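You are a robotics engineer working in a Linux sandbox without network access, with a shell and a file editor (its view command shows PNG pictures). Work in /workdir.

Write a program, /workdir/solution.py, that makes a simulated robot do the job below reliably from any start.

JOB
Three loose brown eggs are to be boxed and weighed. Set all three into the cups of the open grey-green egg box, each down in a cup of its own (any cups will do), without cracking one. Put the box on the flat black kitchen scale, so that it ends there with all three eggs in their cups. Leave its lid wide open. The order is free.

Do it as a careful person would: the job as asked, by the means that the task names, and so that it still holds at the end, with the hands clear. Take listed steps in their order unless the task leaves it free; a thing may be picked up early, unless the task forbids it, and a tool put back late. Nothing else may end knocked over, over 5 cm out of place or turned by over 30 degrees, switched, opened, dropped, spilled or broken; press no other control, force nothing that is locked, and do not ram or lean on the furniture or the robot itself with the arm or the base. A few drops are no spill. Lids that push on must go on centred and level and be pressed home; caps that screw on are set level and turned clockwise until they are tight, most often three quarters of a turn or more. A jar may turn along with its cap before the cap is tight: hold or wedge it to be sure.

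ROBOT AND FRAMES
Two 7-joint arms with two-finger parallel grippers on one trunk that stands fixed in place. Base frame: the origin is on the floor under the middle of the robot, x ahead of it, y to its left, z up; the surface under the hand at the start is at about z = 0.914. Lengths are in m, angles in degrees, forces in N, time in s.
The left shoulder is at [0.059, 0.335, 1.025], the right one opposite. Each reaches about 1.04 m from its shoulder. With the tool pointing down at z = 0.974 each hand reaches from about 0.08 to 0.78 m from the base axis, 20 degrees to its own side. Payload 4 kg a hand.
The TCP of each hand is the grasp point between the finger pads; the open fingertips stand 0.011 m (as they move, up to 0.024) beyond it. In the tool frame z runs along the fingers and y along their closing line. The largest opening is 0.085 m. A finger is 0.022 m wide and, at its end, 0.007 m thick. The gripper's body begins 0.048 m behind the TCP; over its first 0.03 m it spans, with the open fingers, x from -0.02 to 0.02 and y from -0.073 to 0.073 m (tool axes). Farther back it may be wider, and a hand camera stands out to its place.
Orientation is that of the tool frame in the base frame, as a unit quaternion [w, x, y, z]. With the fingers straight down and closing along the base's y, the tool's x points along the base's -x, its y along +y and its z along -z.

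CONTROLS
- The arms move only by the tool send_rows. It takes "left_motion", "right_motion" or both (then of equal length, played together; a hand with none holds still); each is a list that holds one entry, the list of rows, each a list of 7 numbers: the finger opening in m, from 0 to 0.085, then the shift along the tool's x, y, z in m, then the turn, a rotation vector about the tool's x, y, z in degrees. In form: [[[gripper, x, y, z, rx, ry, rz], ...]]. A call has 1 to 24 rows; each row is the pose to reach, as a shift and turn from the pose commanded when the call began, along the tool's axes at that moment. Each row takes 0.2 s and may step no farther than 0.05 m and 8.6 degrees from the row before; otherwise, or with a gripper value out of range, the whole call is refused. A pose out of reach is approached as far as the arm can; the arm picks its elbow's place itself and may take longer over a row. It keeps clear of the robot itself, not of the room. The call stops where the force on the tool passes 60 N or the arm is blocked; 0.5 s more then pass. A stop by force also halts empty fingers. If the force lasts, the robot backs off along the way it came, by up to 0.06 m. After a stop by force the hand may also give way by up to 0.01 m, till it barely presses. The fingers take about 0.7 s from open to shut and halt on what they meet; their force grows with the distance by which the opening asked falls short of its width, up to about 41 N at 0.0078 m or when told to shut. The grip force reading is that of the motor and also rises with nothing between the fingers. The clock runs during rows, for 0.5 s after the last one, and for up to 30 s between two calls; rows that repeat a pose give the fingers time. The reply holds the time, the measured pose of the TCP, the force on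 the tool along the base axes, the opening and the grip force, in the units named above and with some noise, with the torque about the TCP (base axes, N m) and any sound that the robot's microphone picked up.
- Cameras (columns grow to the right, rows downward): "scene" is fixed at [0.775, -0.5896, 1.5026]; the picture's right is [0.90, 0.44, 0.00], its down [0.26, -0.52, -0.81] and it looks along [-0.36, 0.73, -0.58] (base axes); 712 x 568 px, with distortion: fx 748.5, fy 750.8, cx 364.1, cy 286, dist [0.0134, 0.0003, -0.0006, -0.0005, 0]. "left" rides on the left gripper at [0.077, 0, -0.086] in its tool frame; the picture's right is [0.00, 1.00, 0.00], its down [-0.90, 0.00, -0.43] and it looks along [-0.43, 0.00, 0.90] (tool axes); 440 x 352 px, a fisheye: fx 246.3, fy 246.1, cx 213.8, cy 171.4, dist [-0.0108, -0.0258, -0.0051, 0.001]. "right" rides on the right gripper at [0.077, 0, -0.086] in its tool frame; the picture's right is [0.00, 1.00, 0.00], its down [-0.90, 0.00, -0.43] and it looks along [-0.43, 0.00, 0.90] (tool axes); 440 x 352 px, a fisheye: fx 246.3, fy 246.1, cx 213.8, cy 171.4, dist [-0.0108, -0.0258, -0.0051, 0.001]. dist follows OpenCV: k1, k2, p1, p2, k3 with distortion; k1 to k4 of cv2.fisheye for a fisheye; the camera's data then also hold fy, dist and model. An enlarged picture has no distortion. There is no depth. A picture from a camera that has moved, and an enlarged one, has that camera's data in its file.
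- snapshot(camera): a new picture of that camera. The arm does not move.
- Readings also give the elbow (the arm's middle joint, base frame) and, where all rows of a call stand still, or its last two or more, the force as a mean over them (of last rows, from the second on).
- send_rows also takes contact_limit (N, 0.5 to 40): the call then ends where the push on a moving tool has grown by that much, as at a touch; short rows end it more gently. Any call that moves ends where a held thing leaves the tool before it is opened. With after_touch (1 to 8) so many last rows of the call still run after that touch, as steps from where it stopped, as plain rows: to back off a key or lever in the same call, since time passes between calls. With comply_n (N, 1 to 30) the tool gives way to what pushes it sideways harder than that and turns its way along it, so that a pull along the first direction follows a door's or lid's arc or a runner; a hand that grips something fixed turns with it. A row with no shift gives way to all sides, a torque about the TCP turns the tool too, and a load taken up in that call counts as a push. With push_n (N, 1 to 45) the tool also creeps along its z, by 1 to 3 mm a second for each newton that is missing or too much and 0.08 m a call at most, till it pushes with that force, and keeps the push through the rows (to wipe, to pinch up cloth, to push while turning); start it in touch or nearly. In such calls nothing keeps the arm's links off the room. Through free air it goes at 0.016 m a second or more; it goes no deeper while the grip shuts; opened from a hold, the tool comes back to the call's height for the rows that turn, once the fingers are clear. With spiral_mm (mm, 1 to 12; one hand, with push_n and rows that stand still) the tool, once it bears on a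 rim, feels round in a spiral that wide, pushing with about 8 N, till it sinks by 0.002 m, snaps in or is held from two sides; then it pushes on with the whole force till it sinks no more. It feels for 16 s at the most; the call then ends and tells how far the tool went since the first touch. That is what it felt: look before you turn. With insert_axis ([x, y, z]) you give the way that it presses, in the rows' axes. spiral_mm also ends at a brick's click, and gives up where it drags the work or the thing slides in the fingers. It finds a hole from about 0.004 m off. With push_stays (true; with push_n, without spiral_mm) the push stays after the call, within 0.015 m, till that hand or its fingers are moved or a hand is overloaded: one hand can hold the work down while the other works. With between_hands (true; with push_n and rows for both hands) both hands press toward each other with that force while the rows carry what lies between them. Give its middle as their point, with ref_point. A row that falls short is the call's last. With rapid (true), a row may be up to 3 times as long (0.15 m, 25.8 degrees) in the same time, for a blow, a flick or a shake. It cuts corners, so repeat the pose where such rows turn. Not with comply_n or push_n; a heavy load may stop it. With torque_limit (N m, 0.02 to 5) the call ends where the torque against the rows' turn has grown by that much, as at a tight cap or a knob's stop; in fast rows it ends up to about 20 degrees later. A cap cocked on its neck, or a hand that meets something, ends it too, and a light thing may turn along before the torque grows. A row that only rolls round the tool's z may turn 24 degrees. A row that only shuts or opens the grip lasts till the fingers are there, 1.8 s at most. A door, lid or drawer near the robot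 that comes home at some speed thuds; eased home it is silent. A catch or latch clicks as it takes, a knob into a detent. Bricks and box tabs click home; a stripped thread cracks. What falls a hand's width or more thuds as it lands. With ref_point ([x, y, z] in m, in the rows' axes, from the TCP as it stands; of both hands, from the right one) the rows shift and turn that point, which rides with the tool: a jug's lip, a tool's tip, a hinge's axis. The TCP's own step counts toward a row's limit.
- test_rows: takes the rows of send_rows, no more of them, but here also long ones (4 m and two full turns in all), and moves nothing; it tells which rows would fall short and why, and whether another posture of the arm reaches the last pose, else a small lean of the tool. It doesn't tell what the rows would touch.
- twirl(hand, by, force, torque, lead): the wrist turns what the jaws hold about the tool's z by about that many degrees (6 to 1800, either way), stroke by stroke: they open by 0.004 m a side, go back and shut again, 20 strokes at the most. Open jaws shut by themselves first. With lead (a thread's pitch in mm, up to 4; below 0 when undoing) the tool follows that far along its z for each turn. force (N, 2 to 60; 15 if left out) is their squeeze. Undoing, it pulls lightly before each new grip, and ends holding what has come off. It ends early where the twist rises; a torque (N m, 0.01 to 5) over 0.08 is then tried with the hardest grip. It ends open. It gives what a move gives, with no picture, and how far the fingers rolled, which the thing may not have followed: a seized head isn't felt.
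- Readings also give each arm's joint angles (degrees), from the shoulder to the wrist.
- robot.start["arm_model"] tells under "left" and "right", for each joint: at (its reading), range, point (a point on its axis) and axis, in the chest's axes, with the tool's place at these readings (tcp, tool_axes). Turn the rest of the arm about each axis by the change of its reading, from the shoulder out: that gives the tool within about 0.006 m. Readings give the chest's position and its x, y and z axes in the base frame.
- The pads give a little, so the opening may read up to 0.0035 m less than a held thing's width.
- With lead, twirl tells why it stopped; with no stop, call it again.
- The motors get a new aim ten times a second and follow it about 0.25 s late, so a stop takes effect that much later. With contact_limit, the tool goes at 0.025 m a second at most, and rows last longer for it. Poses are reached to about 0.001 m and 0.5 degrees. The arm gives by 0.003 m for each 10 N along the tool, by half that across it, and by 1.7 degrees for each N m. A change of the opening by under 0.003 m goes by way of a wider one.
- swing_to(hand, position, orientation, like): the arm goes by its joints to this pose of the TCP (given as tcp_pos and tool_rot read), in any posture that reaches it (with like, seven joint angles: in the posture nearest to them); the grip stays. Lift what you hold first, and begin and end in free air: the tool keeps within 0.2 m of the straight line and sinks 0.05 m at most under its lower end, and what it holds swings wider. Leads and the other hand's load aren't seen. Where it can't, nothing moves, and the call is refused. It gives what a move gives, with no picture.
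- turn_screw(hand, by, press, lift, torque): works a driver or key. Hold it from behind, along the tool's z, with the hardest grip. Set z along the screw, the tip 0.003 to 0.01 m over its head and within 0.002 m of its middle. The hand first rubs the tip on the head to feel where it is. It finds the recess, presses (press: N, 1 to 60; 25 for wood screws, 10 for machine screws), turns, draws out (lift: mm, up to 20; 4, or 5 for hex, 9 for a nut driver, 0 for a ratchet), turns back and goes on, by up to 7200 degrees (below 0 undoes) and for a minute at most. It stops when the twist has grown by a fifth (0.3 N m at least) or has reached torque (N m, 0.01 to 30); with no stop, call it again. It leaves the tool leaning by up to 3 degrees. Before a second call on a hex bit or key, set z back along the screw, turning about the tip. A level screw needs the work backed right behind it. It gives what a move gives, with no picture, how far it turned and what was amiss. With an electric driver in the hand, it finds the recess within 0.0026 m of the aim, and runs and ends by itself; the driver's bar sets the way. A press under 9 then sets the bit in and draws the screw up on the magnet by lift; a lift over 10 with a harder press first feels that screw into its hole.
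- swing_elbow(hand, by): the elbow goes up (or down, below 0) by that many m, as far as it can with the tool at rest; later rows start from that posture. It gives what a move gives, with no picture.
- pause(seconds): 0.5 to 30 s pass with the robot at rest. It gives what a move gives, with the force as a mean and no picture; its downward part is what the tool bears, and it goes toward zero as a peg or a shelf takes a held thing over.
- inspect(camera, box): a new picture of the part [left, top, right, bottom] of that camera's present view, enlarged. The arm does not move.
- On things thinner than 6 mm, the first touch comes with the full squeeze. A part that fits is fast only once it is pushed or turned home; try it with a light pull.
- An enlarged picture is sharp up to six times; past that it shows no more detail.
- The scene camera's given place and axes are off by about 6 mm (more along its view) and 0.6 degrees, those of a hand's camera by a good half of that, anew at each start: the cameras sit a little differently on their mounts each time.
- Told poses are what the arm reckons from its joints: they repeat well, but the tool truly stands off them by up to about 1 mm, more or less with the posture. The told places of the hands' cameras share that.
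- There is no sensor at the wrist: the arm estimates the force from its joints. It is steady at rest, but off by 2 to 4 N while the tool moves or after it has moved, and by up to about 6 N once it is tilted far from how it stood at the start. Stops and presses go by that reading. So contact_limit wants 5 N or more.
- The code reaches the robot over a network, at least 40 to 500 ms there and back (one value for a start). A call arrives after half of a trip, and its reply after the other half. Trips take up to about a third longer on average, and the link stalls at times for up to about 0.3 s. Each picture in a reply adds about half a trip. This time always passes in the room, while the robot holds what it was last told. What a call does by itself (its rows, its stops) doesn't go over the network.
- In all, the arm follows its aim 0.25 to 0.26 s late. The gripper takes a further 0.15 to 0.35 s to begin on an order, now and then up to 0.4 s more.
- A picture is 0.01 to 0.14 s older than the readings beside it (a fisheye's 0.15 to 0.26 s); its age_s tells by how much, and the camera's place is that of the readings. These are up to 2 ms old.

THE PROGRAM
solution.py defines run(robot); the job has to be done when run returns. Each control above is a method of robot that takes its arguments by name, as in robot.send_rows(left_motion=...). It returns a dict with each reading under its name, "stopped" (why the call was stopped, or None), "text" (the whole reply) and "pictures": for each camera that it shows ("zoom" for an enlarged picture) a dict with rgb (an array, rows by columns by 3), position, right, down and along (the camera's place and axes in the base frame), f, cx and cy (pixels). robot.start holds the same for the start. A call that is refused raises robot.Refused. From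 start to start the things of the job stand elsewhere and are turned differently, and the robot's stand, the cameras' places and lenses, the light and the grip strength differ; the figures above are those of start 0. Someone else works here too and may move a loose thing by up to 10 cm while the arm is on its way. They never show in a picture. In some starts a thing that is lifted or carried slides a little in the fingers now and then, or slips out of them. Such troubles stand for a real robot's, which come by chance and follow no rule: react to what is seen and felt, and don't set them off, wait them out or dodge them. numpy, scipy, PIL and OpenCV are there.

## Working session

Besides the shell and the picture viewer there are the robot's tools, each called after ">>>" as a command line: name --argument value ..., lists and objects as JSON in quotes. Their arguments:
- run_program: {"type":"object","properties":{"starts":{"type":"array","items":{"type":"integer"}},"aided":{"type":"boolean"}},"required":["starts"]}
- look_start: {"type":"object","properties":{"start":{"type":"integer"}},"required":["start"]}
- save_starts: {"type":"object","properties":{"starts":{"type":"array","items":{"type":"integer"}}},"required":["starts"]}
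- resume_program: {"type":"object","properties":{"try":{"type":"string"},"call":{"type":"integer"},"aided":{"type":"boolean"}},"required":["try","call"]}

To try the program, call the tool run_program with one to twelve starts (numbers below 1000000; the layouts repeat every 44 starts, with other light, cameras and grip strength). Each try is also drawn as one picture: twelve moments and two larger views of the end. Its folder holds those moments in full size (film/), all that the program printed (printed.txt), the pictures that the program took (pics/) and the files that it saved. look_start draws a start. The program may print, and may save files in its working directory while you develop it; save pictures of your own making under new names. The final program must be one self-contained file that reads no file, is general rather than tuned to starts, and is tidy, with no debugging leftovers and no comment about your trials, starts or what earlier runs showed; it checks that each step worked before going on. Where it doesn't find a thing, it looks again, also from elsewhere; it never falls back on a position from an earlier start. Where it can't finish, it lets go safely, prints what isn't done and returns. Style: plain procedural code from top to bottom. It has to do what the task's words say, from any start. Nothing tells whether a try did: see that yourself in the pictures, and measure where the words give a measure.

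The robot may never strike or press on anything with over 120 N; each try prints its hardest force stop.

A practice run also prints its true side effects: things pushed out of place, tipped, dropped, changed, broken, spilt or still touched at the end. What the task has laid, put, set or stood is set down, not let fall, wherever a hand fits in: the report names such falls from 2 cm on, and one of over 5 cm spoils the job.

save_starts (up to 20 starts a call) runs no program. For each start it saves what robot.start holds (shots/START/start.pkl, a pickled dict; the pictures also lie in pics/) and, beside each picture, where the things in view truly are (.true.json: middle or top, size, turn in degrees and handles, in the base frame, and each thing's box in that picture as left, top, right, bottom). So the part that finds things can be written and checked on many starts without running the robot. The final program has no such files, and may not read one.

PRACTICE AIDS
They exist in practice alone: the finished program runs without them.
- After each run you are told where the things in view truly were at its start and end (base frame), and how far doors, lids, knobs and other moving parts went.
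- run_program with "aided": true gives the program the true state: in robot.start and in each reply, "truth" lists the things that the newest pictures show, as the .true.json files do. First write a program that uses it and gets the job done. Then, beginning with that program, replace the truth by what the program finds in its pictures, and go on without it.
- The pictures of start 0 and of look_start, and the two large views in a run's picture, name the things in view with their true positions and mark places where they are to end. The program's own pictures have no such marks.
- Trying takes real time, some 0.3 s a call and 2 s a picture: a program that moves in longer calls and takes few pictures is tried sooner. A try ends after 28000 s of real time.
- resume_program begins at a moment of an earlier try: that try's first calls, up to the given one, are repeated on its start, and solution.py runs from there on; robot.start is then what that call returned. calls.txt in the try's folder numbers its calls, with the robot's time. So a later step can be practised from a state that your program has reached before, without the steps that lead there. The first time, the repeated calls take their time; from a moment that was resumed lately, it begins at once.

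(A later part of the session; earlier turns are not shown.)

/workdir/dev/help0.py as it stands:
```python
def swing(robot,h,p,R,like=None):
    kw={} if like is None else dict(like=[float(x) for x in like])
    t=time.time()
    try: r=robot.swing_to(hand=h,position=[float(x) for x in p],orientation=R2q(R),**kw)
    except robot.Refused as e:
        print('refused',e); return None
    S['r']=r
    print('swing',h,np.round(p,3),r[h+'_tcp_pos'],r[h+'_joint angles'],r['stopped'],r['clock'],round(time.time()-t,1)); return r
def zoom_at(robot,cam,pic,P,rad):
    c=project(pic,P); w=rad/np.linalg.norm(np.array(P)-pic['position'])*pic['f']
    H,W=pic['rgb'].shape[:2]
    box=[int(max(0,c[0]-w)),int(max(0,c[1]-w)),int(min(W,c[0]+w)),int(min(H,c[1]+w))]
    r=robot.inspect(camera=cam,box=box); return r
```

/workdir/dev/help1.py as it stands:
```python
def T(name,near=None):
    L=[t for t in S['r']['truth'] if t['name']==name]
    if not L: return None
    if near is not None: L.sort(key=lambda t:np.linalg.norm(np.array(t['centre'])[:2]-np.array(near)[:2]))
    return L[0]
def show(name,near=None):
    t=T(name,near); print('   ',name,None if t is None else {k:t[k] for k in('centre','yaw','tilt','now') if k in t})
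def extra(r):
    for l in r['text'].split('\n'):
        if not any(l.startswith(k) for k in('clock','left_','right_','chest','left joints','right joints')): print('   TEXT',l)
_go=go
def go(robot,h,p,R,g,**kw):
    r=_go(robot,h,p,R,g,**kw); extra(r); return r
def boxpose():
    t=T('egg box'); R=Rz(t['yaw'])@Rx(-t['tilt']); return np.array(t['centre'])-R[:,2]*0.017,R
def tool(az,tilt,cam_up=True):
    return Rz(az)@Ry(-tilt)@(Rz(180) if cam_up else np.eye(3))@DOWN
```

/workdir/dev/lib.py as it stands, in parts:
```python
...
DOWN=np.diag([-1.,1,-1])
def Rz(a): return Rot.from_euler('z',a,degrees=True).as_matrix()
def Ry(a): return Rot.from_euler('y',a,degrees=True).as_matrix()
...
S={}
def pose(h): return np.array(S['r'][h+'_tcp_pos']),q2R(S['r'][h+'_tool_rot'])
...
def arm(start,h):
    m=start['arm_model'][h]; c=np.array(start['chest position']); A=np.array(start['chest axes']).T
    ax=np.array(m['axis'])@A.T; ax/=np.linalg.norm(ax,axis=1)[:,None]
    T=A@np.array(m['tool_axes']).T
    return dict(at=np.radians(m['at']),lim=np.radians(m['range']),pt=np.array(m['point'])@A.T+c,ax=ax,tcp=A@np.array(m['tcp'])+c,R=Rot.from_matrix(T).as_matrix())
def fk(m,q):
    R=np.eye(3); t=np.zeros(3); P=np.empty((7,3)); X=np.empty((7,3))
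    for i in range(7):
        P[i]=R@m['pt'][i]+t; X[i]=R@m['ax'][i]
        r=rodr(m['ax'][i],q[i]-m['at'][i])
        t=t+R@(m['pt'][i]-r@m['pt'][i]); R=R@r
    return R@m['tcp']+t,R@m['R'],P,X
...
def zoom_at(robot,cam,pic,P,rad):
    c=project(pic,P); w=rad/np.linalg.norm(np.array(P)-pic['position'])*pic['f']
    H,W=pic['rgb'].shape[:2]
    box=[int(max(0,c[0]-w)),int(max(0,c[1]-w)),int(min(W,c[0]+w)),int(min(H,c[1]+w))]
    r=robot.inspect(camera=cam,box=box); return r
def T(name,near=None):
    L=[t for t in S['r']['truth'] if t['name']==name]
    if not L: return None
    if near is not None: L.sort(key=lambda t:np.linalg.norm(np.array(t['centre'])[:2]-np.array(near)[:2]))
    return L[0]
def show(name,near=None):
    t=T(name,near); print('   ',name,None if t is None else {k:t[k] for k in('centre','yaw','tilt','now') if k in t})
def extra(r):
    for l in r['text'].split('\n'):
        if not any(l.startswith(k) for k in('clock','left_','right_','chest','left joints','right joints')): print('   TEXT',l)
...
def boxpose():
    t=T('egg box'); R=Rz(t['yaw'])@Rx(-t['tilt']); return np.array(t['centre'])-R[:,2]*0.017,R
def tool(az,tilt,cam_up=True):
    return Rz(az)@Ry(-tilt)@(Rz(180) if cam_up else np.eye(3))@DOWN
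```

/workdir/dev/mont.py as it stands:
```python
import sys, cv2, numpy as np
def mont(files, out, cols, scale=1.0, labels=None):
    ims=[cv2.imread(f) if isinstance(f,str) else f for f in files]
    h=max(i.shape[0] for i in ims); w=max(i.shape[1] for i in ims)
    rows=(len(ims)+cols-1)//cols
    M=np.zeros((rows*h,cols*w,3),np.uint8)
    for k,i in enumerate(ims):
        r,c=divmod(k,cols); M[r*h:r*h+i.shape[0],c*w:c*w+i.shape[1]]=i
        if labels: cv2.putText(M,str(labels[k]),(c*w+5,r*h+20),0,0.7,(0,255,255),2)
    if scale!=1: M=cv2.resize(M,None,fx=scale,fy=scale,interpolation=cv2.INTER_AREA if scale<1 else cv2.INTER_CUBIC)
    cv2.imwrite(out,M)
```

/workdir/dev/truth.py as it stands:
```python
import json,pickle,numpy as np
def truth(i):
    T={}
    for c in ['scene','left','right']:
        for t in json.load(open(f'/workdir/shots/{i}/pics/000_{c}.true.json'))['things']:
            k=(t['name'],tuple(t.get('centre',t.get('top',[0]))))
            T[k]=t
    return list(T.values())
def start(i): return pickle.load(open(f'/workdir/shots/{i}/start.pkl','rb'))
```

```bash
cd /workdir; cut -c1-190 $(ls -d runs/* | tail -1)/printed.txt | sed 's/\[\] clk.*//' | head -120
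```

```text
go left [0.35 0.4  1.2 ] -> [0.3501, 0.4002, 1.2] F [0.1, -1.2, -0.7] gap 0.0851 0.1 None 
X front
swing right [ 0.669 -0.057  1.021] [0.6695, -0.0566, 1.0215] [62.9, 41.5, 51.3, 74.2, -9.7, 48.4, -38.9] None 13.5 11.5
go right [ 0.6693 -0.0573  1.0212] -> [0.6686, -0.058, 1.0209] F [-0.4, -1.9, -1.5] gap 0.0285 0.1 None 
go right [ 0.7032 -0.0671  0.9727] -> [0.7033, -0.0681, 0.9726] F [-0.5, -1.0, -1.6] gap 0.0285 0.1 None 
    egg box {'centre': [0.696, -0.039, 0.943], 'yaw': 74.0, 'tilt': 16}
go right [ 0.7032 -0.0671  0.9727] -> [0.7038, -0.0665, 0.9729] F [-0.4, -0.9, -1.3] gap 0.0168 40.9 None 
    egg box {'centre': [0.697, -0.038, 0.943], 'yaw': 75.0, 'tilt': 15}
go right [ 0.7032 -0.0671  1.0127] -> [0.7027, -0.0672, 1.0125] F [0.1, -0.7, -2.9] gap 0.0147 41.3 None 
    egg box {'centre': [0.706, -0.042, 0.972], 'yaw': 74.0, 'tilt': 33}
    egg box lid {'centre': [0.604, -0.013, 0.93], 'now': 150.0}
go right [ 0.7032 -0.0671  1.0127] -> [0.7036, -0.0665, 1.0127] F [-0.9, -1.0, -2.3] gap 0.0147 40.7 None 
    egg box {'centre': [0.699, -0.041, 0.972], 'yaw': 94.0, 'tilt': 35}
go right [ 0.7032 -0.0671  1.0127] -> [0.7029, -0.0671, 1.013] F [-1.4, -1.7, -2.2] gap 0.0144 40.5 None 
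    egg box {'centre': [0.708, -0.042, 0.972], 'yaw': 74.0, 'tilt': 35}
go right [ 0.7032 -0.0671  0.9727] -> [0.7038, -0.0677, 0.9924] F [-0.2, -1.2, -2.7] gap 0.0136 40.4 stopped in row 3 (right hand): the force on the tool changed by as much as was asked; the
   TEXT stopped in row 3 (right hand): the force on the tool changed by as much as was asked; the commanded pose now lies on the row's line, as far along as the tool got
    egg box {'centre': [0.705, -0.041, 0.955], 'yaw': 74.0, 'tilt': 24}
go right [ 0.7038 -0.0677  0.9924] -> [0.7028, -0.0666, 0.9934] F [0.8, -1.5, -2.0] gap 0.0285 0.0 None 
    egg box {'centre': [0.715, -0.044, 0.937], 'yaw': 74.0, 'tilt': 8}
go right [ 0.6636 -0.0557  1.0293] -> [0.6639, -0.056, 1.0294] F [0.1, -2.1, -2.0] gap 0.0285 0.1 None 
    egg box {'centre': [0.712, -0.043, 0.943], 'yaw': 74.0, 'tilt': 16}
Y mid
swing right [ 0.689 -0.037  1.025] [0.689, -0.0365, 1.0246] [26.2, 50.3, -13.8, 35.6, 23.1, 84.8, 39.7] None 33.2 5.1
go right [ 0.6895 -0.0365  1.0247] -> [0.6902, -0.0364, 1.0251] F [0.1, -1.1, -1.6] gap 0.0285 0.0 None 
go right [ 0.7054 -0.0411  0.967 ] -> [0.7044, -0.0421, 0.9666] F [-1.1, -0.3, -1.4] gap 0.0285 0.0 None 
    egg box {'centre': [0.712, -0.043, 0.943], 'yaw': 74.0, 'tilt': 16}
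go right [ 0.7054 -0.0411  0.967 ] -> [0.7056, -0.0399, 0.9674] F [-0.6, 0.1, -0.6] gap 0.0163 41.2 None 
    egg box {'centre': [0.712, -0.043, 0.943], 'yaw': 74.0, 'tilt': 16}
go right [ 0.7054 -0.0411  1.007 ] -> [0.7055, -0.0419, 1.0062] F [-0.3, -0.5, -1.3] gap 0.0163 40.7 None 
    egg box {'centre': [0.712, -0.045, 0.982], 'yaw': 74.0, 'tilt': 15}
    egg box lid {'centre': [0.603, -0.013, 0.975], 'now': 150.0}
go right [ 0.7054 -0.0411  1.007 ] -> [0.7058, -0.0409, 1.0082] F [0.5, 0.2, -1.5] gap 0.0163 40.8 None 
    egg box {'centre': [0.713, -0.042, 0.984], 'yaw': 94.0, 'tilt': 16}
go right [ 0.7054 -0.0411  1.007 ] -> [0.7054, -0.0411, 1.0062] F [-0.5, -0.5, -1.5] gap 0.0163 40.1 None 
    egg box {'centre': [0.712, -0.045, 0.982], 'yaw': 74.0, 'tilt': 16}
go right [ 0.7054 -0.0411  0.967 ] -> [0.7055, -0.0409, 0.9677] F [0.1, 0.0, -0.4] gap 0.0163 41.0 None 
    egg box {'centre': [0.712, -0.044, 0.943], 'yaw': 74.0, 'tilt': 16}
go right [ 0.7055 -0.0409  0.9677] -> [0.7052, -0.0408, 0.9674] F [-0.2, -0.9, -1.4] gap 0.0275 0.1 None 
    egg box {'centre': [0.711, -0.044, 0.943], 'yaw': 74.0, 'tilt': 16}
go right [ 0.6868 -0.0358  1.0343] -> [0.6871, -0.0352, 1.0345] F [0.1, -0.3, -2.3] gap 0.0275 0.0 None 
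    egg box {'centre': [0.711, -0.044, 0.943], 'yaw': 74.0, 'tilt': 16}
X back
swing right [ 0.662 -0.004  1.014] [0.6613, -0.0036, 1.0139] [55.6, 46.2, 43.8, 56.7, -13.7, 66.2, -40.1] None 53.7 5.7
go right [ 0.6616 -0.0038  1.0136] -> [0.6615, -0.0039, 1.0135] F [0.2, -1.2, -2.5] gap 0.0275 0.1 None 
go right [ 0.6869 -0.0111  0.9596] -> [0.6876, -0.0113, 0.9588] F [-1.3, -1.4, -1.0] gap 0.0275 0.0 None 
    egg box {'centre': [0.711, -0.044, 0.943], 'yaw': 74.0, 'tilt': 16}
go right [ 0.6869 -0.0111  0.9596] -> [0.6869, -0.0118, 0.96] F [-0.3, -1.2, -1.2] gap 0.0176 40.6 None 
    egg box {'centre': [0.71, -0.045, 0.943], 'yaw': 74.0, 'tilt': 16}
go right [ 0.6869 -0.0111  0.9996] -> [0.687, -0.0111, 0.9997] F [-0.3, -0.3, -1.7] gap 0.0176 40.8 None 
    egg box {'centre': [0.711, -0.044, 0.983], 'yaw': 74.0, 'tilt': 16}
    egg box lid {'centre': [0.602, -0.012, 0.975], 'now': 150.0}
go right [ 0.6869 -0.0111  0.9996] -> [0.6867, -0.0102, 1.0001] F [-0.6, -1.0, -2.4] gap 0.0176 40.4 None 
    egg box {'centre': [0.72, -0.033, 0.983], 'yaw': 94.0, 'tilt': 16}
go right [ 0.6869 -0.0111  0.9996] -> [0.6867, -0.0113, 0.9993] F [-0.5, -1.8, -1.7] gap 0.0176 41.4 None 
    egg box {'centre': [0.711, -0.044, 0.983], 'yaw': 74.0, 'tilt': 16}
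go right [ 0.6869 -0.0111  0.9596] -> [0.6865, -0.0113, 0.9596] F [0.2, -1.2, -0.7] gap 0.0173 40.9 None 
    egg box {'centre': [0.71, -0.044, 0.943], 'yaw': 74.0, 'tilt': 15}
go right [ 0.6865 -0.0113  0.9596] -> [0.6863, -0.0114, 0.9596] F [-0.4, -1.9, -0.8] gap 0.028 0.0 None 
    egg box {'centre': [0.71, -0.044, 0.943], 'yaw': 74.0, 'tilt': 16}
go right [ 0.6574 -0.0026  1.0226] -> [0.6573, -0.0021, 1.0229] F [-0.5, -0.7, -2.4] gap 0.028 0.1 None 
    egg box {'centre': [0.71, -0.044, 0.943], 'yaw': 74.0, 'tilt': 16}
swing right [ 0.386 -0.197  1.054] [0.3864, -0.1973, 1.0537] [0.0, 7.8, -25.2, 97.5, 3.5, 75.4, 55.2] None 74.4 6.9
go right [ 0.386 -0.197  1.034] -> [0.3854, -0.1962, 1.0342] F [-0.7, -0.6, -0.9] gap 0.06 0.0 None 
go right [ 0.386 -0.197  0.946] -> [0.3849, -0.1969, 0.9464] F [0.3, -0.4, -0.9] gap 0.06 0.1 None 
go right [ 0.386 -0.197  0.946] -> [0.3862, -0.1972, 0.9459] F [-0.2, -0.8, -0.7] gap 0.048 0.0 None 
go right [ 0.386 -0.197  0.946] -> [0.3862, -0.1972, 0.946] F [0.1, -0.4, -0.5] gap 0.0413 1.1 None 
    egg {'centre': [0.388, -0.197, 0.933], 'yaw': -8.0, 'tilt': 98}
go right [ 0.386 -0.197  0.956] -> [0.3865, -0.1971, 0.9557] F [0.3, -0.4, -2.0] gap 0.0413 0.4 None 
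    egg {'centre': [0.388, -0.197, 0.943], 'yaw': -8.0, 'tilt': 98}
go right [ 0.386 -0.197  0.946] -> [0.3855, -0.1974, 0.9458] F [0.3, -1.0, -0.2] gap 0.0413 1.0 None 
go right [ 0.386 -0.197  0.946] -> [0.3866, -0.1969, 0.9458] F [-0.5, -0.5, -0.7] gap 0.048 0.0 None 
go right [ 0.386 -0.197  0.946] -> [0.386, -0.196, 0.9469] F [-0.3, -0.9, -0.7] gap 0.0413 2.4 None 
    egg {'centre': [0.387, -0.196, 0.933], 'yaw': -8.0, 'tilt': 98}
go right [ 0.386 -0.197  0.956] -> [0.3858, -0.1977, 0.9557] F [-0.9, -0.7, -1.8] gap 0.0413 2.0 None 
    egg {'centre': [0.387, -0.198, 0.942], 'yaw': -9.0, 'tilt': 98}
go right [ 0.386 -0.197  0.946] -> [0.3855, -0.1965, 0.9464] F [0.4, -1.3, 2.0] gap 0.0413 2.9 None 
go right [ 0.386 -0.197  0.946] -> [0.3864, -0.1972, 0.9453] F [0.3, 0.1, -0.6] gap 0.0477 0.2 None 
go right [ 0.386 -0.197  0.946] -> [0.3864, -0.1973, 0.9463] F [0.0, -0.4, -1.2] gap 0.0413 6.5 None 
    egg {'centre': [0.388, -0.197, 0.934], 'yaw': -8.0, 'tilt': 98}
go right [ 0.386 -0.197  0.956] -> [0.3854, -0.1965, 0.9563] F [-0.8, -0.5, -2.1] gap 0.0413 6.5 None 
    egg {'centre': [0.387, -0.196, 0.944], 'yaw': -8.0, 'tilt': 98}
go right [ 0.386 -0.197  0.946] -> [0.3865, -0.1974, 0.9456] F [0.2, -0.4, -0.8] gap 0.0413 6.5 None 
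go right [ 0.386 -0.197  0.946] -> [0.3855, -0.1975, 0.9457] F [0.2, 0.5, -0.7] gap 0.0483 0.0 None 
go right [ 0.386 -0.197  0.946] -> [0.386, -0.196, 0.9458] F [-0.2, 0.5, -0.2] gap 0.0413 8.0 None 
    egg {'centre': [0.387, -0.197, 0.933], 'yaw': -8.0, 'tilt': 98}
go right [ 0.386 -0.197  0.956] -> [0.3863, -0.1972, 0.9566] F [0.0, 0.5, -2.3] gap 0.0413 7.5 None 
    egg {'centre': [0.388, -0.198, 0.944], 'yaw': -8.0, 'tilt': 98}
go right [ 0.386 -0.197  0.946] -> [0.3853, -0.1974, 0.9457] F [0.0, 0.0, -0.4] gap 0.0413 7.8 None 
go right [ 0.386 -0.197  0.946] -> [0.3867, -0.1969, 0.9461] F [0.2, -0.4, -0.2] gap 0.0483 0.0 None 
go right [ 0.386 -0.197  0.946] -> [0.3859, -0.1972, 0.946] F [0.2, -0.5, 0.0] gap 0.0413 19.9 None 
    egg {'centre': [0.387, -0.198, 0.933], 'yaw': -9.0, 'tilt': 98}
go right [ 0.386 -0.197  0.956] -> [0.3859, -0.1972, 0.9555] F [-0.1, -0.6, -1.4] gap 0.0413 19.4 None 
    egg {'centre': [0.388, -0.198, 0.943], 'yaw': -9.0, 'tilt': 97}
go right [ 0.386 -0.197  0.946] -> [0.3857, -0.1967, 0.9463] F [0.6, -1.9, -1.4] gap 0.0413 19.6 None 
go right [ 0.386 -0.197  0.946] -> [0.3857, -0.1966, 0.9463] F [0.9, -1.6, -0.8] gap 0.0477 0.0 None 
go right [ 0.386 -0.197  0.946] -> [0.3862, -0.1974, 0.9462] F [0.8, -1.5, -0.7] gap 0.0413 24.6 None 
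    egg {'centre': [0.388, -0.197, 0.933], 'yaw': -8.0, 'tilt': 98}
go right [ 0.386 -0.197  0.956] -> [0.386, -0.1966, 0.9564] F [0.2, -1.2, -1.4] gap 0.0413 24.0 None 
    egg {'centre': [0.388, -0.196, 0.943], 'yaw': -8.0, 'tilt': 98}
go right [ 0.386 -0.197  0.946] -> [0.3863, -0.1969, 0.9461] F [-0.5, -1.1, 2.3] gap 0.0413 24.1 None 
go right [ 0.386 -0.197  0.946] -> [0.3863, -0.197, 0.9451] F [-0.3, -0.6, -0.5] gap 0.0477 0.0 None 
go right [ 0.386 -0.197  0.946] -> [0.3857, -0.1973, 0.9465] F [-0.4, -0.2, -0.6] gap 0.0307 41.0 None 
   TEXT heard: crash
    egg {'centre': [0.515, -0.101, 0.934], 'yaw': 89.0, 'tilt': 90}
go right [ 0.386 -0.197  0.956] -> [0.3856, -0.1973, 0.9559] F [0.6, -1.3, -0.6] gap 0.0307 40.6 None 
    egg {'centre': [0.515, -0.101, 0.934], 'yaw': 89.0, 'tilt': 90}
go right [ 0.386 -0.197  0.946] -> [0.3859, -0.1971, 0.9456] F [0.5, -0.9, -0.7] gap 0.0307 40.2 None 
go right [ 0.386 -0.197  0.946] -> [0.3867, -0.1966, 0.9459] F [0.8, -0.8, -1.3] gap 0.06 0.1 None 
go right [ 0.386 -0.197  1.046] -> [0.3855, -0.1975, 1.0465] F [0.0, -0.3, -1.7] gap 0.06 0.0 None 
```

```bash
cd /workdir; cat > dev/help2.py <<'E'
def axes(v):
    v=np.asarray(v,float); z=np.zeros_like(v[...,0])
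    return (Rot.from_rotvec(np.stack([v[...,4],-v[...,3],z],-1),degrees=True)*Rot.from_rotvec(np.stack([z,z,v[...,5]],-1),degrees=True)).as_matrix()@DOWN
def vec(p,R,near=0):
    d=R[:,2]; t=np.degrees(np.arccos(np.clip(-d[2],-1,1)))*d[:2]/max(1e-9,np.hypot(*d[:2]))
    M=Rot.from_rotvec([t[1],-t[0],0],degrees=True).as_matrix().T@R@DOWN
    s=np.degrees(np.arctan2(M[1,0],M[0,0]))
    return np.r_[p,t,near+(s-near+180)%360-180]
LOG=[]
def mv(robot,h,p,R,g,dspin=0,step=0.045,ang=8,hold=0,quiet=False,**kw):
    a=vec(*pose(h)); b=vec(p,R,a[5]+dspin)
    n=max(1,int(np.ceil(max(np.linalg.norm((b-a)[:3])/step,np.linalg.norm((b-a)[3:])/ang))))
    V=np.array([a+(b-a)*k/n for k in range(1,n+1)]+[b]*hold)
    for i in range(0,len(V),20):
        p0,R0=pose(h); W=V[i:i+20]
        rows=[[g,*map(float,R0.T@(v[:3]-p0)),*map(float,Rot.from_matrix(R0.T@axes(v)).as_rotvec(degrees=True))] for v in W]
        q0=S['r'][h+'_joint angles']; t=time.time()
        r=robot.send_rows(**{h+'_motion':[rows]},**kw); S['r']=r
        LOG.append((h,q0,W,r[h+'_joint angles'])); pickle.dump(LOG,open('log.pkl','wb'))
        if not quiet: print('mv',h,np.round(W[-1,:3],4),r[h+'_tcp_pos'],r[h+'_wrist_force'],r[h+'_finger_gap'],r[h+'_grasp_force'],[int(x) for x in r[h+'_joint angles']],r['clock'])
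        extra(r)
        if r['stopped']: break
    return r
def rel(near):
    o,Rb=boxpose(); e=T('egg',near); print('    egg in box',np.round(Rb.T@(np.array(e['centre'])-o),4),e['yaw'],e['tilt'],'box',T('egg box')['centre'],T('egg box')['tilt'])
E
cd dev; cat lib0.py kin.py cam.py help0.py help1.py help2.py > lib.py; sed -i "s/r\['pose'\]=pose('right'); r\['gap'\]=S\['r'\]\['right_finger_gap'\]; //" lib.py; cd ..; cp dev/lib.py solution.py; cat >> solution.py <<'E'
def run(robot):
    S['r']=robot.start
    sc=robot.start['pictures']['scene']
    h='right'
    e=np.array([0.516,-0.239,0.934]); R=tool(16,45)
    p=e-R[:,2]*0.014+[0,0,0.001]
    mv(robot,h,p+[0,0,0.13],R,0.06,dspin=-180)
    mv(robot,h,p+[0,0,0.05],R,0.06)
    r=robot.snapshot(camera=h); zoom_at(robot,h,r['pictures'][h],e,0.06)
    mv(robot,h,p,R,0.06,step=0.015); show('egg',e)
    mv(robot,h,p,R,0.0375,hold=1); show('egg',e)
    zoom_at(robot,'scene',sc,e,0.06)
    mv(robot,h,p+[0,0,0.09],R,0.0375,step=0.02); show('egg',e)
    o,Rb=boxpose(); az=T('egg box')['yaw']+90
    R=tool(az,45,False)
    c=o+Rb@[0,-0.025,0.034]
    mv(robot,h,c+[0,0,0.05]-R[:,2]*0.014,R,0.0375,dspin=180); rel(c)
    r=robot.snapshot(camera=h); zoom_at(robot,'scene',sc,c,0.09)
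    mv(robot,h,c+[0,0,0.015]-R[:,2]*0.014,R,0.0375,step=0.01); rel(c)
    Rf=Rz(az-90); of=o+Rb@[0,0.04,0]-Rf@[0,0.04,0]; print(of)
    c2=of+Rf@[0,-0.025,0.034]
    mv(robot,h,c2+[0,0,0.017]-R[:,2]*0.014,R,0.0375,step=0.006); rel(c)
    zoom_at(robot,'scene',sc,c,0.09)
    mv(robot,h,c2+[0,0,0.005]-R[:,2]*0.014,R,0.0375,step=0.002,contact_limit=5); rel(c)
    zoom_at(robot,'scene',sc,c,0.09)
    p=pose(h)[0]
    mv(robot,h,p,R,0.048,hold=1); rel(c)
    mv(robot,h,p+[0,0,0.06],R,0.048,step=0.02); rel(c)
    zoom_at(robot,'scene',sc,c,0.09); robot.snapshot(camera=h)
E
```

```text
(no output)
```

>>> run_program --starts '[6]' --aided true

```text
start 6: the program ran to its end; ended at 31 s after 22 calls; force stops 0; side effects: none; picture: runs/008_start6/film.png
truly, at the start (base frame, m): egg middle [0.745, 0.111, 0.933], turned 37.0 degrees; egg box middle [0.634, -0.184, 0.943], turned -85.0 degrees; egg middle [0.594, 0.1, 0.941], turned 104.0 degrees; egg middle [0.516, -0.239, 0.933], turned -74.0 degrees; kitchen scale pan top [0.773, 0.23, 0.932], turned -90.0 degrees; trivet middle [0.54, 0.62, 0.923], turned -90.0 degrees; tea towel middle [0.499, 0.31, 0.917], its own corners [[0.404, 0.172, 0.915], [0.41, 0.171, 0.917], [0.41, 0.181, 0.918], [0.407, 0.182, 0.919]], 26% lying open
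truly, at the end (base frame, m): egg middle [0.745, 0.111, 0.933], turned 37.0 degrees; egg box middle [0.627, -0.184, 0.931], turned -85.0 degrees; egg middle [0.594, 0.1, 0.941], turned 104.0 degrees; egg middle [0.603, -0.187, 0.944], turned 153.0 degrees; kitchen scale pan top [0.773, 0.23, 0.932], turned -90.0 degrees; egg box lid middle [0.738, -0.174, 0.955], turned to 150.0 degrees (shut 0.0, open 150.0); skimmer middle [0.815, -0.385, 0.923], turned 1.0 degrees; trivet middle [0.54, 0.62, 0.923], turned -90.0 degrees; kitchen scale tare button middle [0.669, 0.175, 0.933], slid to -0.0 (shut 0.0, open 0.002); raw chicken nugget middle [0.742, -0.536, 0.933], turned 94.0 degrees; tea towel middle [0.499, 0.31, 0.917], its own corners [[0.404, 0.172, 0.915], [0.41, 0.171, 0.917], [0.41, 0.181, 0.918], [0.407, 0.182, 0.919]], 26% lying open; raw chicken nugget middle [0.7, -0.57, 0.933], turned -89.0 degrees; raw chicken nugget middle [0.79, -0.536, 0.933], turned -87.0 degrees; dinner plate middle [0.765, -0.57, 0.926], turned -90.0 degrees
truly, parts that move: egg box lid turns from 0 (shut) to 150 (open) degrees: 150 at the start, 150 to 150 on the way, 150 at the end; kitchen scale tare button slides from 0 (shut) to 2 (open) mm: -0 at the start, -0 to -0 on the way, -0 at the end
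mv right [ 0.4907 -0.2357  1.0867] [0.4904, -0.2359, 1.0864] [1.3, -1.1, 1.4] 0.0605 0.0 [11, -7, 2, 120, -10, 26, 29] 4.6
mv right [ 0.5065 -0.2417  1.0749] [0.507, -0.2414, 1.0753] [-0.1, -0.9, 1.2] 0.0605 0.1 [11, -5, 4, 123, -20, 18, 25] 6.0
mv right [ 0.5065 -0.2417  0.9949] [0.5063, -0.242, 0.995] [0.2, -1.2, 1.3] 0.0605 0.1 [31, 2, 25, 134, -100, 8, 108] 8.8
mv right [ 0.5065 -0.2417  0.9449] [0.507, -0.242, 0.9446] [-0.4, -1.2, 0.4] 0.0605 0.0 [41, 13, 41, 140, -132, 22, 139] 11.2
    egg {'centre': [0.516, -0.239, 0.933], 'yaw': -74.0, 'tilt': 98}
mv right [ 0.5065 -0.2417  0.9449] [0.506, -0.2414, 0.9447] [-0.9, -2.0, 2.0] 0.041 6.5 [41, 13, 41, 140, -131, 23, 139] 12.8
    egg {'centre': [0.516, -0.24, 0.933], 'yaw': -74.0, 'tilt': 98}
mv right [ 0.5065 -0.2417  1.0349] [0.5068, -0.2421, 1.0357] [0.0, -0.9, 0.1] 0.041 7.2 [31, -2, 24, 129, -34, 10, 41] 15.9
    egg {'centre': [0.517, -0.24, 1.023], 'yaw': -73.0, 'tilt': 98}
mv right [ 0.596  -0.1916  1.027 ] [0.5962, -0.191, 1.0258] [0.2, -2.3, 1.4] 0.041 6.8 [32, 12, 14, 115, 38, 11, 114] 20.6
mv right [ 0.6049 -0.1865  1.0261] [0.6054, -0.1868, 1.027] [1.1, -1.0, 0.9] 0.041 6.8 [27, 13, 8, 113, 41, 12, 127] 21.6
    egg in box [-0.0016 -0.0374  0.0822] 153.0 166 box [0.634, -0.184, 0.943] 16
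mv right [ 0.6049 -0.1865  0.9911] [0.6042, -0.186, 0.99] [0.5, -0.3, 0.8] 0.041 6.8 [41, 17, 26, 118, 51, 2, 115] 23.8
    egg in box [-0.0017 -0.0281  0.0464] 152.0 165 box [0.634, -0.184, 0.943] 16
[ 0.62778836 -0.18454345  0.91563306]
mv right [ 0.593  -0.1876  0.9765] [0.5929, -0.1873, 0.9781] [0.0, -1.1, 1.1] 0.041 6.2 [48, 18, 34, 120, 52, 0, 113] 25.1
    egg in box [-0.0013 -0.0287  0.0466] 152.0 166 box [0.63, -0.184, 0.935] 5
mv right [ 0.593  -0.1876  0.9645] [0.5927, -0.1874, 0.9703] [-0.9, -0.6, 2.4] 0.041 6.3 [52, 20, 40, 121, 50, -3, 113] 27.6
   TEXT stopped in row 7 (right hand): the force on the tool changed by as much as was asked; the commanded pose now lies on the row's line, as far along as the tool got
    egg in box [-0.0011 -0.024   0.045 ] 152.0 166 box [0.628, -0.184, 0.931] 0
mv right [ 0.5927 -0.1874  0.9703] [0.5929, -0.1878, 0.9702] [0.0, -1.2, 1.4] 0.0482 0.1 [50, 20, 37, 121, 51, -2, 112] 29.1
    egg in box [ 0.0009 -0.0242  0.03  ] 153.0 158 box [0.627, -0.184, 0.931] 0
mv right [ 0.5927 -0.1874  1.0303] [0.593, -0.1873, 1.0301] [1.5, -2.1, 0.1] 0.0482 0.0 [28, 11, 8, 114, 42, 13, 126] 30.7
    egg in box [ 0.0009 -0.0242  0.03  ] 153.0 158 box [0.627, -0.184, 0.931] 0
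```

```bash
cd /workdir/dev; python3 -c "
import glob
from mont import mont
f=sorted(x for x in glob.glob('../runs/008_start6/pics/*.png') if '/000' not in x); print([x[-14:] for x in f])
mont(f,'a.png',5,0.55)
"; cat ../runs/008_start6/calls.txt | tr '\n' ';'
```

```text
['/005_right.png', 's/006_zoom.png', 's/010_zoom.png', '/015_right.png', 's/016_zoom.png', 's/019_zoom.png', 's/022_zoom.png', 's/025_zoom.png', '/026_right.png']
1 4.6 s send_rows;2 6.0 s send_rows;3 8.8 s send_rows;4 9.0 s snapshot;5 9.3 s inspect;6 11.2 s send_rows;7 12.8 s send_rows;8 12.9 s inspect;9 15.9 s send_rows;10 20.6 s send_rows;11 21.6 s send_rows;12 21.8 s snapshot;13 22.1 s inspect;14 23.8 s send_rows;15 25.1 s send_rows;16 25.4 s inspect;17 27.6 s send_rows;18 27.8 s inspect;19 29.1 s send_rows;20 30.7 s send_rows;21 30.9 s inspect;22 31.2 s snapshot;
```

View /workdir/dev/a.png

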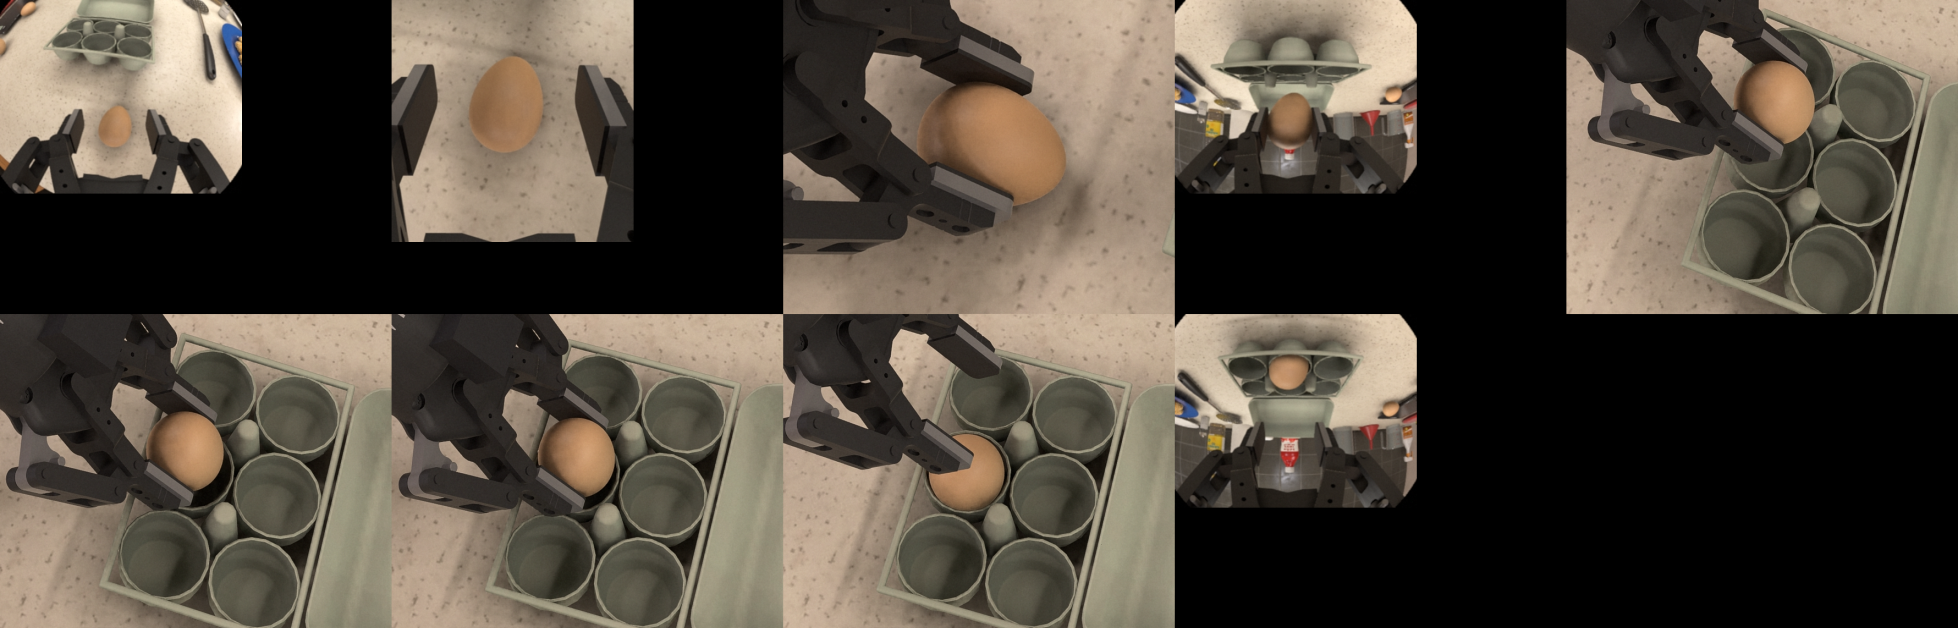

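```bash
cd /workdir; cp dev/lib.py solution.py; cat >> solution.py <<'E'
def run(robot):
    S['r']=robot.start
    S['r']=robot.pause(seconds=0.5)
    sc=robot.snapshot(camera='scene')['pictures']['scene']
    h='right'
    o,Rb=boxpose(); az=T('egg box')['yaw']+90
    R=tool(az,0,False)
    c=o+Rb@[0,-0.025,0.034]
    mv(robot,h,c+[0,0,0.05]-R[:,2]*0.014,R,0.0375); rel(c)
    mv(robot,h,c+[0,0,0.015]-R[:,2]*0.014,R,0.0375,step=0.01); rel(c)
    Rf=Rz(az-90); of=o+Rb@[0,0.04,0]-Rf@[0,0.04,0]
    c2=of+Rf@[0,-0.025,0.034]
    mv(robot,h,c2+[0,0,0.017]-R[:,2]*0.014,R,0.0375,step=0.006); rel(c)
    mv(robot,h,c2+[0,0,0.003]-R[:,2]*0.014,R,0.0375,step=0.002,contact_limit=5); rel(c)
    p=pose(h)[0]
    mv(robot,h,p,R,0.048,hold=1); rel(c)
    mv(robot,h,p+[0,0,0.12],R,0.048); rel(c)
    zoom_at(robot,'scene',sc,c,0.09)
    zoom_at(robot,'scene',sc,[0.67,0.1,0.94],0.12)
    # standing egg: drop tests
    h='left'; e=np.array([0.594,0.1,0.941]); R=tool(-20,10,False)
    for hgt in [0.02,0.035,0.05,0.07,0.10]:
        t=T('egg',e); e=np.array(t['centre'])
        if np.linalg.norm(e[:2]-[0.594,0.1])>0.13 or e[2]<0.92: break
        az=-20 if t['tilt']<30 else (t['yaw']+180)%180-90
        R=Ry(-8)@Rz(az)@DOWN
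        p=e-R[:,2]*0.012
        mv(robot,h,p+[0,0,0.07],R,0.07,quiet=True)
        mv(robot,h,p,R,0.07,step=0.02,quiet=True)
        mv(robot,h,p,R,0.0375)
        mv(robot,h,p+[0,0,hgt],R,0.0375,quiet=True); show('egg',e)
        mv(robot,h,p+[0,0,hgt],R,0.07,hold=6,quiet=True); print('drop',hgt); show('egg',e)
        mv(robot,h,p+[0,0,0.1],R,0.07,quiet=True); show('egg',e)
E
cd dev; python3 -c "
from truth import *
import collections
print(collections.Counter((e['centre'][2],e['tilt']) for i in range(44) for e in truth(i) if e['name']=='egg'))"
```

```text
Counter({(0.941, 0): 43, (0.933, 102): 32, (0.933, 98): 29, (0.933, 95): 16, (0.933, 105): 5, (0.934, 90): 2, (0.933, 94): 1, (0.941, 8): 1, (0.934, 101): 1, (0.933, 100): 1, (0.94, 26): 1})
```

>>> resume_program --try "008_start6" --call 11 --aided true

```text
start 6: the program ran to its end; ended at 73 s after 40 calls; force stops 0; side effects: none; picture: runs/009_start6/film.png
truly, at the start (base frame, m): egg middle [0.745, 0.111, 0.933], turned 37.0 degrees; egg box middle [0.634, -0.184, 0.943], turned -85.0 degrees; egg middle [0.594, 0.1, 0.941], turned 104.0 degrees; egg middle [0.516, -0.239, 0.933], turned -74.0 degrees; kitchen scale pan top [0.773, 0.23, 0.932], turned -90.0 degrees; trivet middle [0.54, 0.62, 0.923], turned -90.0 degrees; tea towel middle [0.499, 0.31, 0.917], its own corners [[0.404, 0.172, 0.915], [0.41, 0.171, 0.917], [0.41, 0.181, 0.918], [0.407, 0.182, 0.919]], 26% lying open
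truly, at the end (base frame, m): egg middle [0.745, 0.111, 0.933], turned 37.0 degrees; egg box middle [0.627, -0.184, 0.931], turned -85.0 degrees; egg middle [0.612, 0.135, 0.934], turned 177.0 degrees; egg middle [0.601, -0.186, 0.944], turned 151.0 degrees; kitchen scale pan top [0.773, 0.23, 0.932], turned -90.0 degrees; kitchen scale tare button middle [0.669, 0.175, 0.933], slid to -0.0 (shut 0.0, open 0.002); egg box lid middle [0.738, -0.174, 0.955], turned to 150.0 degrees (shut 0.0, open 150.0); kitchen scale middle [0.755, 0.23, 0.923], turned -90.0 degrees; tea towel middle [0.499, 0.31, 0.917], its own corners [[0.404, 0.172, 0.915], [0.41, 0.171, 0.917], [0.41, 0.181, 0.918], [0.407, 0.182, 0.919]], 26% lying open; skimmer middle [0.815, -0.385, 0.923], turned 1.0 degrees; raw chicken nugget middle [0.742, -0.536, 0.933], turned 94.0 degrees; oven glove middle [0.799, 0.471, 0.928], turned 5.0 degrees; raw chicken nugget middle [0.7, -0.57, 0.933], turned -89.0 degrees; raw chicken nugget middle [0.79, -0.536, 0.933], turned -87.0 degrees; dinner plate middle [0.765, -0.57, 0.926], turned -90.0 degrees
truly, parts that move: egg box lid turns from 0 (shut) to 150 (open) degrees: 150 at the start, 150 to 150 on the way, 150 at the end; kitchen scale tare button slides from 0 (shut) to 2 (open) mm: -0 at the start, -0 to -0 on the way, -0 at the end
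its end (1 is at the shoulder); short by 0.004 m and 7.0 degrees)
   TEXT left hand out of reach, approached as far as the arm can: row 1 (row 1: joint 6, 7 at its end (1 is at the shoulder); short by 0.009 m and 7.0 degrees)
mv left [0.6103 0.135  0.9459] [0.5858, 0.1102, 1.0343] [-1.0, -0.4, -1.2] 0.0374 0.1 [55, 69, 120, 67, -82, 117, -175] 63.6
   TEXT left hand out of reach, approached as far as the arm can: row 1 (row 1: joint 6, 7 at its end (1 is at the shoulder); short by 0.009 m and 7.0 degrees)
   TEXT left hand out of reach, approached as far as the arm can: row 1 (row 1: joint 6, 7 at its end (1 is at the shoulder); short by 0.004 m and 7.0 degrees)
    egg {'centre': [0.612, 0.135, 0.934], 'yaw': 177.0, 'tilt': 89}
   TEXT left hand out of reach, approached as far as the arm can: row 1 (row 1: joint 6, 7 at its end (1 is at the shoulder); short by 0.004 m and 7.0 degrees)
drop 0.07
    egg {'centre': [0.612, 0.135, 0.934], 'yaw': 177.0, 'tilt': 89}
   TEXT left hand out of reach, approached as far as the arm can: row 1 (row 1: joint 6, 7 at its end (1 is at the shoulder); short by 0.004 m and 8.0 degrees)
    egg {'centre': [0.612, 0.135, 0.934], 'yaw': 177.0, 'tilt': 89}
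   TEXT left hand out of reach, approached as far as the arm can: row 1 (row 1: joint 6, 7 at its end (1 is at the shoulder); short by 0.005 m and 8.0 degrees)
   TEXT left hand out of reach, approached as far as the arm can: row 1 (row 1: joint 6, 7 at its end (1 is at the shoulder); short by 0.01 m and 8.0 degrees)
mv left [0.6103 0.135  0.9459] [0.5813, 0.1119, 1.0315] [-0.1, 0.1, -1.3] 0.0374 0.1 [56, 70, 120, 69, -81, 116, -175] 70.0
   TEXT left hand out of reach, approached as far as the arm can: row 1 (row 1: joint 6, 7 at its end (1 is at the shoulder); short by 0.01 m and 8.0 degrees)
   TEXT left hand out of reach, approached as far as the arm can: row 1 (row 1: joint 6, 7 at its end (1 is at the shoulder); short by 0.004 m and 8.0 degrees)
    egg {'centre': [0.612, 0.135, 0.934], 'yaw': 177.0, 'tilt': 89}
   TEXT left hand out of reach, approached as far as the arm can: row 1 (row 1: joint 6, 7 at its end (1 is at the shoulder); short by 0.004 m and 8.0 degrees)
drop 0.1
    egg {'centre': [0.612, 0.135, 0.934], 'yaw': 177.0, 'tilt': 89}
   TEXT left hand out of reach, approached as far as the arm can: row 1 (row 1: joint 6, 7 at its end (1 is at the shoulder); short by 0.004 m and 8.0 degrees)
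    egg {'centre': [0.612, 0.135, 0.934], 'yaw': 177.0, 'tilt': 89}
```

```bash
cd /workdir; grep -v "out of reach" runs/009_start6/printed.txt | cut -c1-170 | head -24; cd dev; python3 -c "
import glob
from mont import mont
f=sorted(x for x in glob.glob('../runs/009_start6/pics/*zoom.png'))[-2:]
mont(f,'a.png',2,0.7)
"
```

```text
mv right [ 0.6147 -0.1857  1.0302] [0.6136, -0.1853, 1.03] [-0.2, 0.5, 0.3] 0.041 6.6 [5, 39, -19, 54, 12, 87, 163] 25.3
    egg in box [-0.0027 -0.0386  0.0798] 143.0 141 box [0.634, -0.184, 0.943] 16
mv right [ 0.6147 -0.1857  0.9952] [0.6152, -0.1858, 0.9953] [-1.5, 0.3, 0.6] 0.041 7.0 [5, 40, -19, 59, 12, 82, 162] 26.9
    egg in box [-0.0017 -0.0281  0.0464] 142.0 142 box [0.634, -0.184, 0.943] 16
mv right [ 0.6029 -0.1867  0.9806] [0.6033, -0.1867, 0.9809] [-0.1, 0.6, 0.2] 0.041 6.4 [4, 39, -20, 64, 12, 78, 162] 28.4
    egg in box [-0.0013 -0.0276  0.0476] 143.0 141 box [0.629, -0.184, 0.933] 3
mv right [ 0.6029 -0.1867  0.9666] [0.603, -0.187, 0.9695] [1.1, -1.1, 2.0] 0.041 7.3 [4, 39, -20, 66, 12, 76, 161] 30.9
   TEXT stopped in row 8 (right hand): the force on the tool changed by as much as was asked; the commanded pose now lies on the row's line, as far along as the tool got
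    egg in box [-0.0011 -0.024   0.039 ] 143.0 141 box [0.627, -0.184, 0.931] 0
mv right [ 0.603  -0.187   0.9695] [0.603, -0.187, 0.9694] [0.6, -0.5, 1.3] 0.0482 0.1 [4, 39, -20, 66, 12, 76, 161] 32.0
    egg in box [-0.0003 -0.0261  0.03  ] 151.0 155 box [0.627, -0.184, 0.931] 0
mv right [ 0.603  -0.187   1.0895] [0.6024, -0.1863, 1.09] [-0.7, -0.4, 1.7] 0.0482 0.1 [6, 37, -20, 46, 12, 97, 163] 33.4
    egg in box [-0.0003 -0.0261  0.03  ] 151.0 155 box [0.627, -0.184, 0.931] 0
mv left [0.5923 0.1    0.9529] [0.5928, 0.1001, 0.9531] [-0.6, -0.3, -1.3] 0.0418 8.5 [43, 38, 32, 74, -18, 65, -170] 41.5
    egg {'centre': [0.593, 0.101, 0.961], 'yaw': 105.0, 'tilt': 0}
drop 0.02
    egg {'centre': [0.612, 0.135, 0.934], 'yaw': 178.0, 'tilt': 90}
    egg {'centre': [0.612, 0.135, 0.934], 'yaw': 177.0, 'tilt': 89}
mv left [0.6103 0.135  0.9459] [0.5958, 0.11, 1.04] [-0.5, 0.6, -1.2] 0.0374 0.1 [53, 68, 119, 64, -83, 117, -175] 50.6
    egg {'centre': [0.612, 0.135, 0.934], 'yaw': 177.0, 'tilt': 89}
drop 0.035
    egg {'centre': [0.612, 0.135, 0.934], 'yaw': 177.0, 'tilt': 89}
    egg {'centre': [0.612, 0.135, 0.934], 'yaw': 177.0, 'tilt': 89}
mv left [0.6103 0.135  0.9459] [0.5903, 0.11, 1.0373] [-1.7, -0.5, -1.5] 0.0374 0.1 [54, 69, 120, 66, -82, 117, -174] 57.1
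```

View /workdir/dev/a.png

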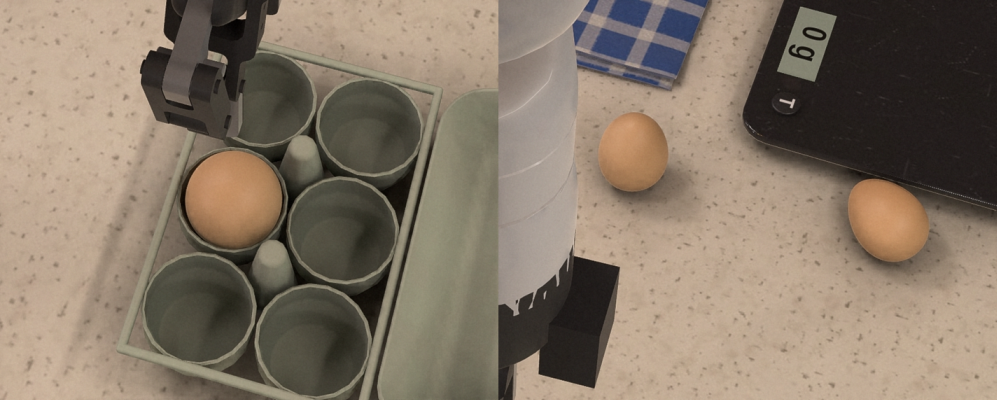

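```bash
cd /workdir/dev; cat > emu.py <<'E'
from lib import *
from truth import start
import sys
s=start(6); M={h:arm(s,h) for h in('left','right')}
def step(m,p,R,q,wr,lam,it=30):
    lo=m['lim'][:,0]; hi=m['lim'][:,1]
    for k in range(it):
        t,Rq,P,X=fk(m,q)
        e=np.r_[p-t,wr*Rot.from_matrix(R@Rq.T).as_rotvec()]
        if np.linalg.norm(e)<1e-4: break
        J=np.vstack([np.cross(X,t-P).T,wr*X.T])
        dq=J.T@np.linalg.solve(J@J.T+lam*np.eye(6),e)
        q=np.clip(q+dq,lo,hi)
    return q
for run in ['008_start6','009_start6']:
    for h,q0,W,q1 in pickle.load(open(f'../runs/{run}/log.pkl','rb'))[:12]:
        q=np.radians(q0); a=vec(*fk(M[h],q)[:2],W[0][5])
        for v in W:
            for f in (.25,.5,.75,1):
                u=a+(v-a)*f; q=step(M[h],u[:3],axes(u),q,0.3,1e-5)
            a=v
        print(h,np.round(q0).astype(int),np.round(q1).astype(int),np.round(np.degrees(q)-q1).astype(int))
E
python3 emu.py
```

```text
right [ 31   1   1  77   0 102 151] [ 12  -7   3 120 -10  27  29] [ 1  0  0  0  1  0 -1]
right [ 12  -7   3 120 -10  27  29] [ 12  -5   5 124 -20  18  26] [0 0 0 0 0 0 0]
right [ 12  -5   5 124 -20  18  26] [  31    3   26  135 -101    9  108] [-12   0 -13   0  -4  -1   3]
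right [  31    3   26  135 -101    9  108] [  42   13   41  140 -133   23  139] [-4 -1 -5  0 -1 -1  2]
right [  42   13   41  140 -133   23  139] [  41   13   41  140 -132   23  139] [ 0  0  0  0  0 -1  0]
right [  41   13   41  140 -132   23  139] [ 32  -2  25 130 -34  10  41] [ 1  0  0  0 -1 -1  0]
right [ 32  -2  25 130 -34  10  41] [ 32  12  14 115  39  11 115] [ 2  0  3  0 -8 -1  8]
right [ 32  12  14 115  39  11 115] [ 27  13   8 113  42  13 128] [ 2  0  2  0  1  0 -1]
right [ 27  13   8 113  42  13 128] [ 41  18  26 118  52   3 115] [-1  0 -2 -1 -1  1  1]
right [ 41  18  26 118  52   3 115] [ 48  19  34 121  52   0 113] [ 2  1  2  0  0 -1  0]
right [ 48  19  34 121  52   0 113] [ 52  21  40 122  51  -4 114] [ 1  1  1  0 -1 -1  0]
right [ 52  21  40 122  51  -4 114] [ 50  20  37 121  52  -2 113] [ 1  0  2  0  0 -1  1]
right [ 27  13   9 113  42  13 128] [  6  39 -20  55  12  88 164] [ 3 -1  6  0 -4  0  2]
right [  6  39 -20  55  12  88 164] [  6  40 -20  60  13  82 162] [0 0 0 0 0 0 1]
right [  6  40 -20  60  13  82 162] [  5  39 -20  65  13  78 162] [0 0 0 0 0 0 0]
right [  5  39 -20  65  13  78 162] [  4  39 -20  66  13  76 162] [ 0  0  0  0  0 -1  0]
right [  4  39 -20  66  13  76 162] [  4  39 -20  66  13  76 162] [0 0 0 0 0 0 0]
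right [  4  39 -20  66  13  76 162] [  7  38 -21  47  13  97 163] [ 0  0  0  0 -1  0  1]
left [  -4    6   39   76   -4  100 -138] [  38   34   26   67  -12   75 -175] [0 0 1 0 0 0 0]
left [  38   34   26   67  -12   75 -175] [  43   38   33   75  -19   65 -170] [-4 -1 -7  0  5 -1 -4]
left [  43   38   33   75  -19   65 -170] [  43   38   33   75  -19   65 -170] [0 0 0 0 0 0 0]
left [  43   38   33   75  -19   65 -170] [  43   37   33   73  -19   68 -171] [0 0 0 0 0 0 0]
left [  43   37   33   73  -19   68 -171] [  43   37   33   73  -18   68 -170] [0 0 0 0 0 0 0]
left [  43   37   33   73  -18   68 -170] [  42   34   34   62  -17   80 -172] [0 0 0 0 0 0 0]
```

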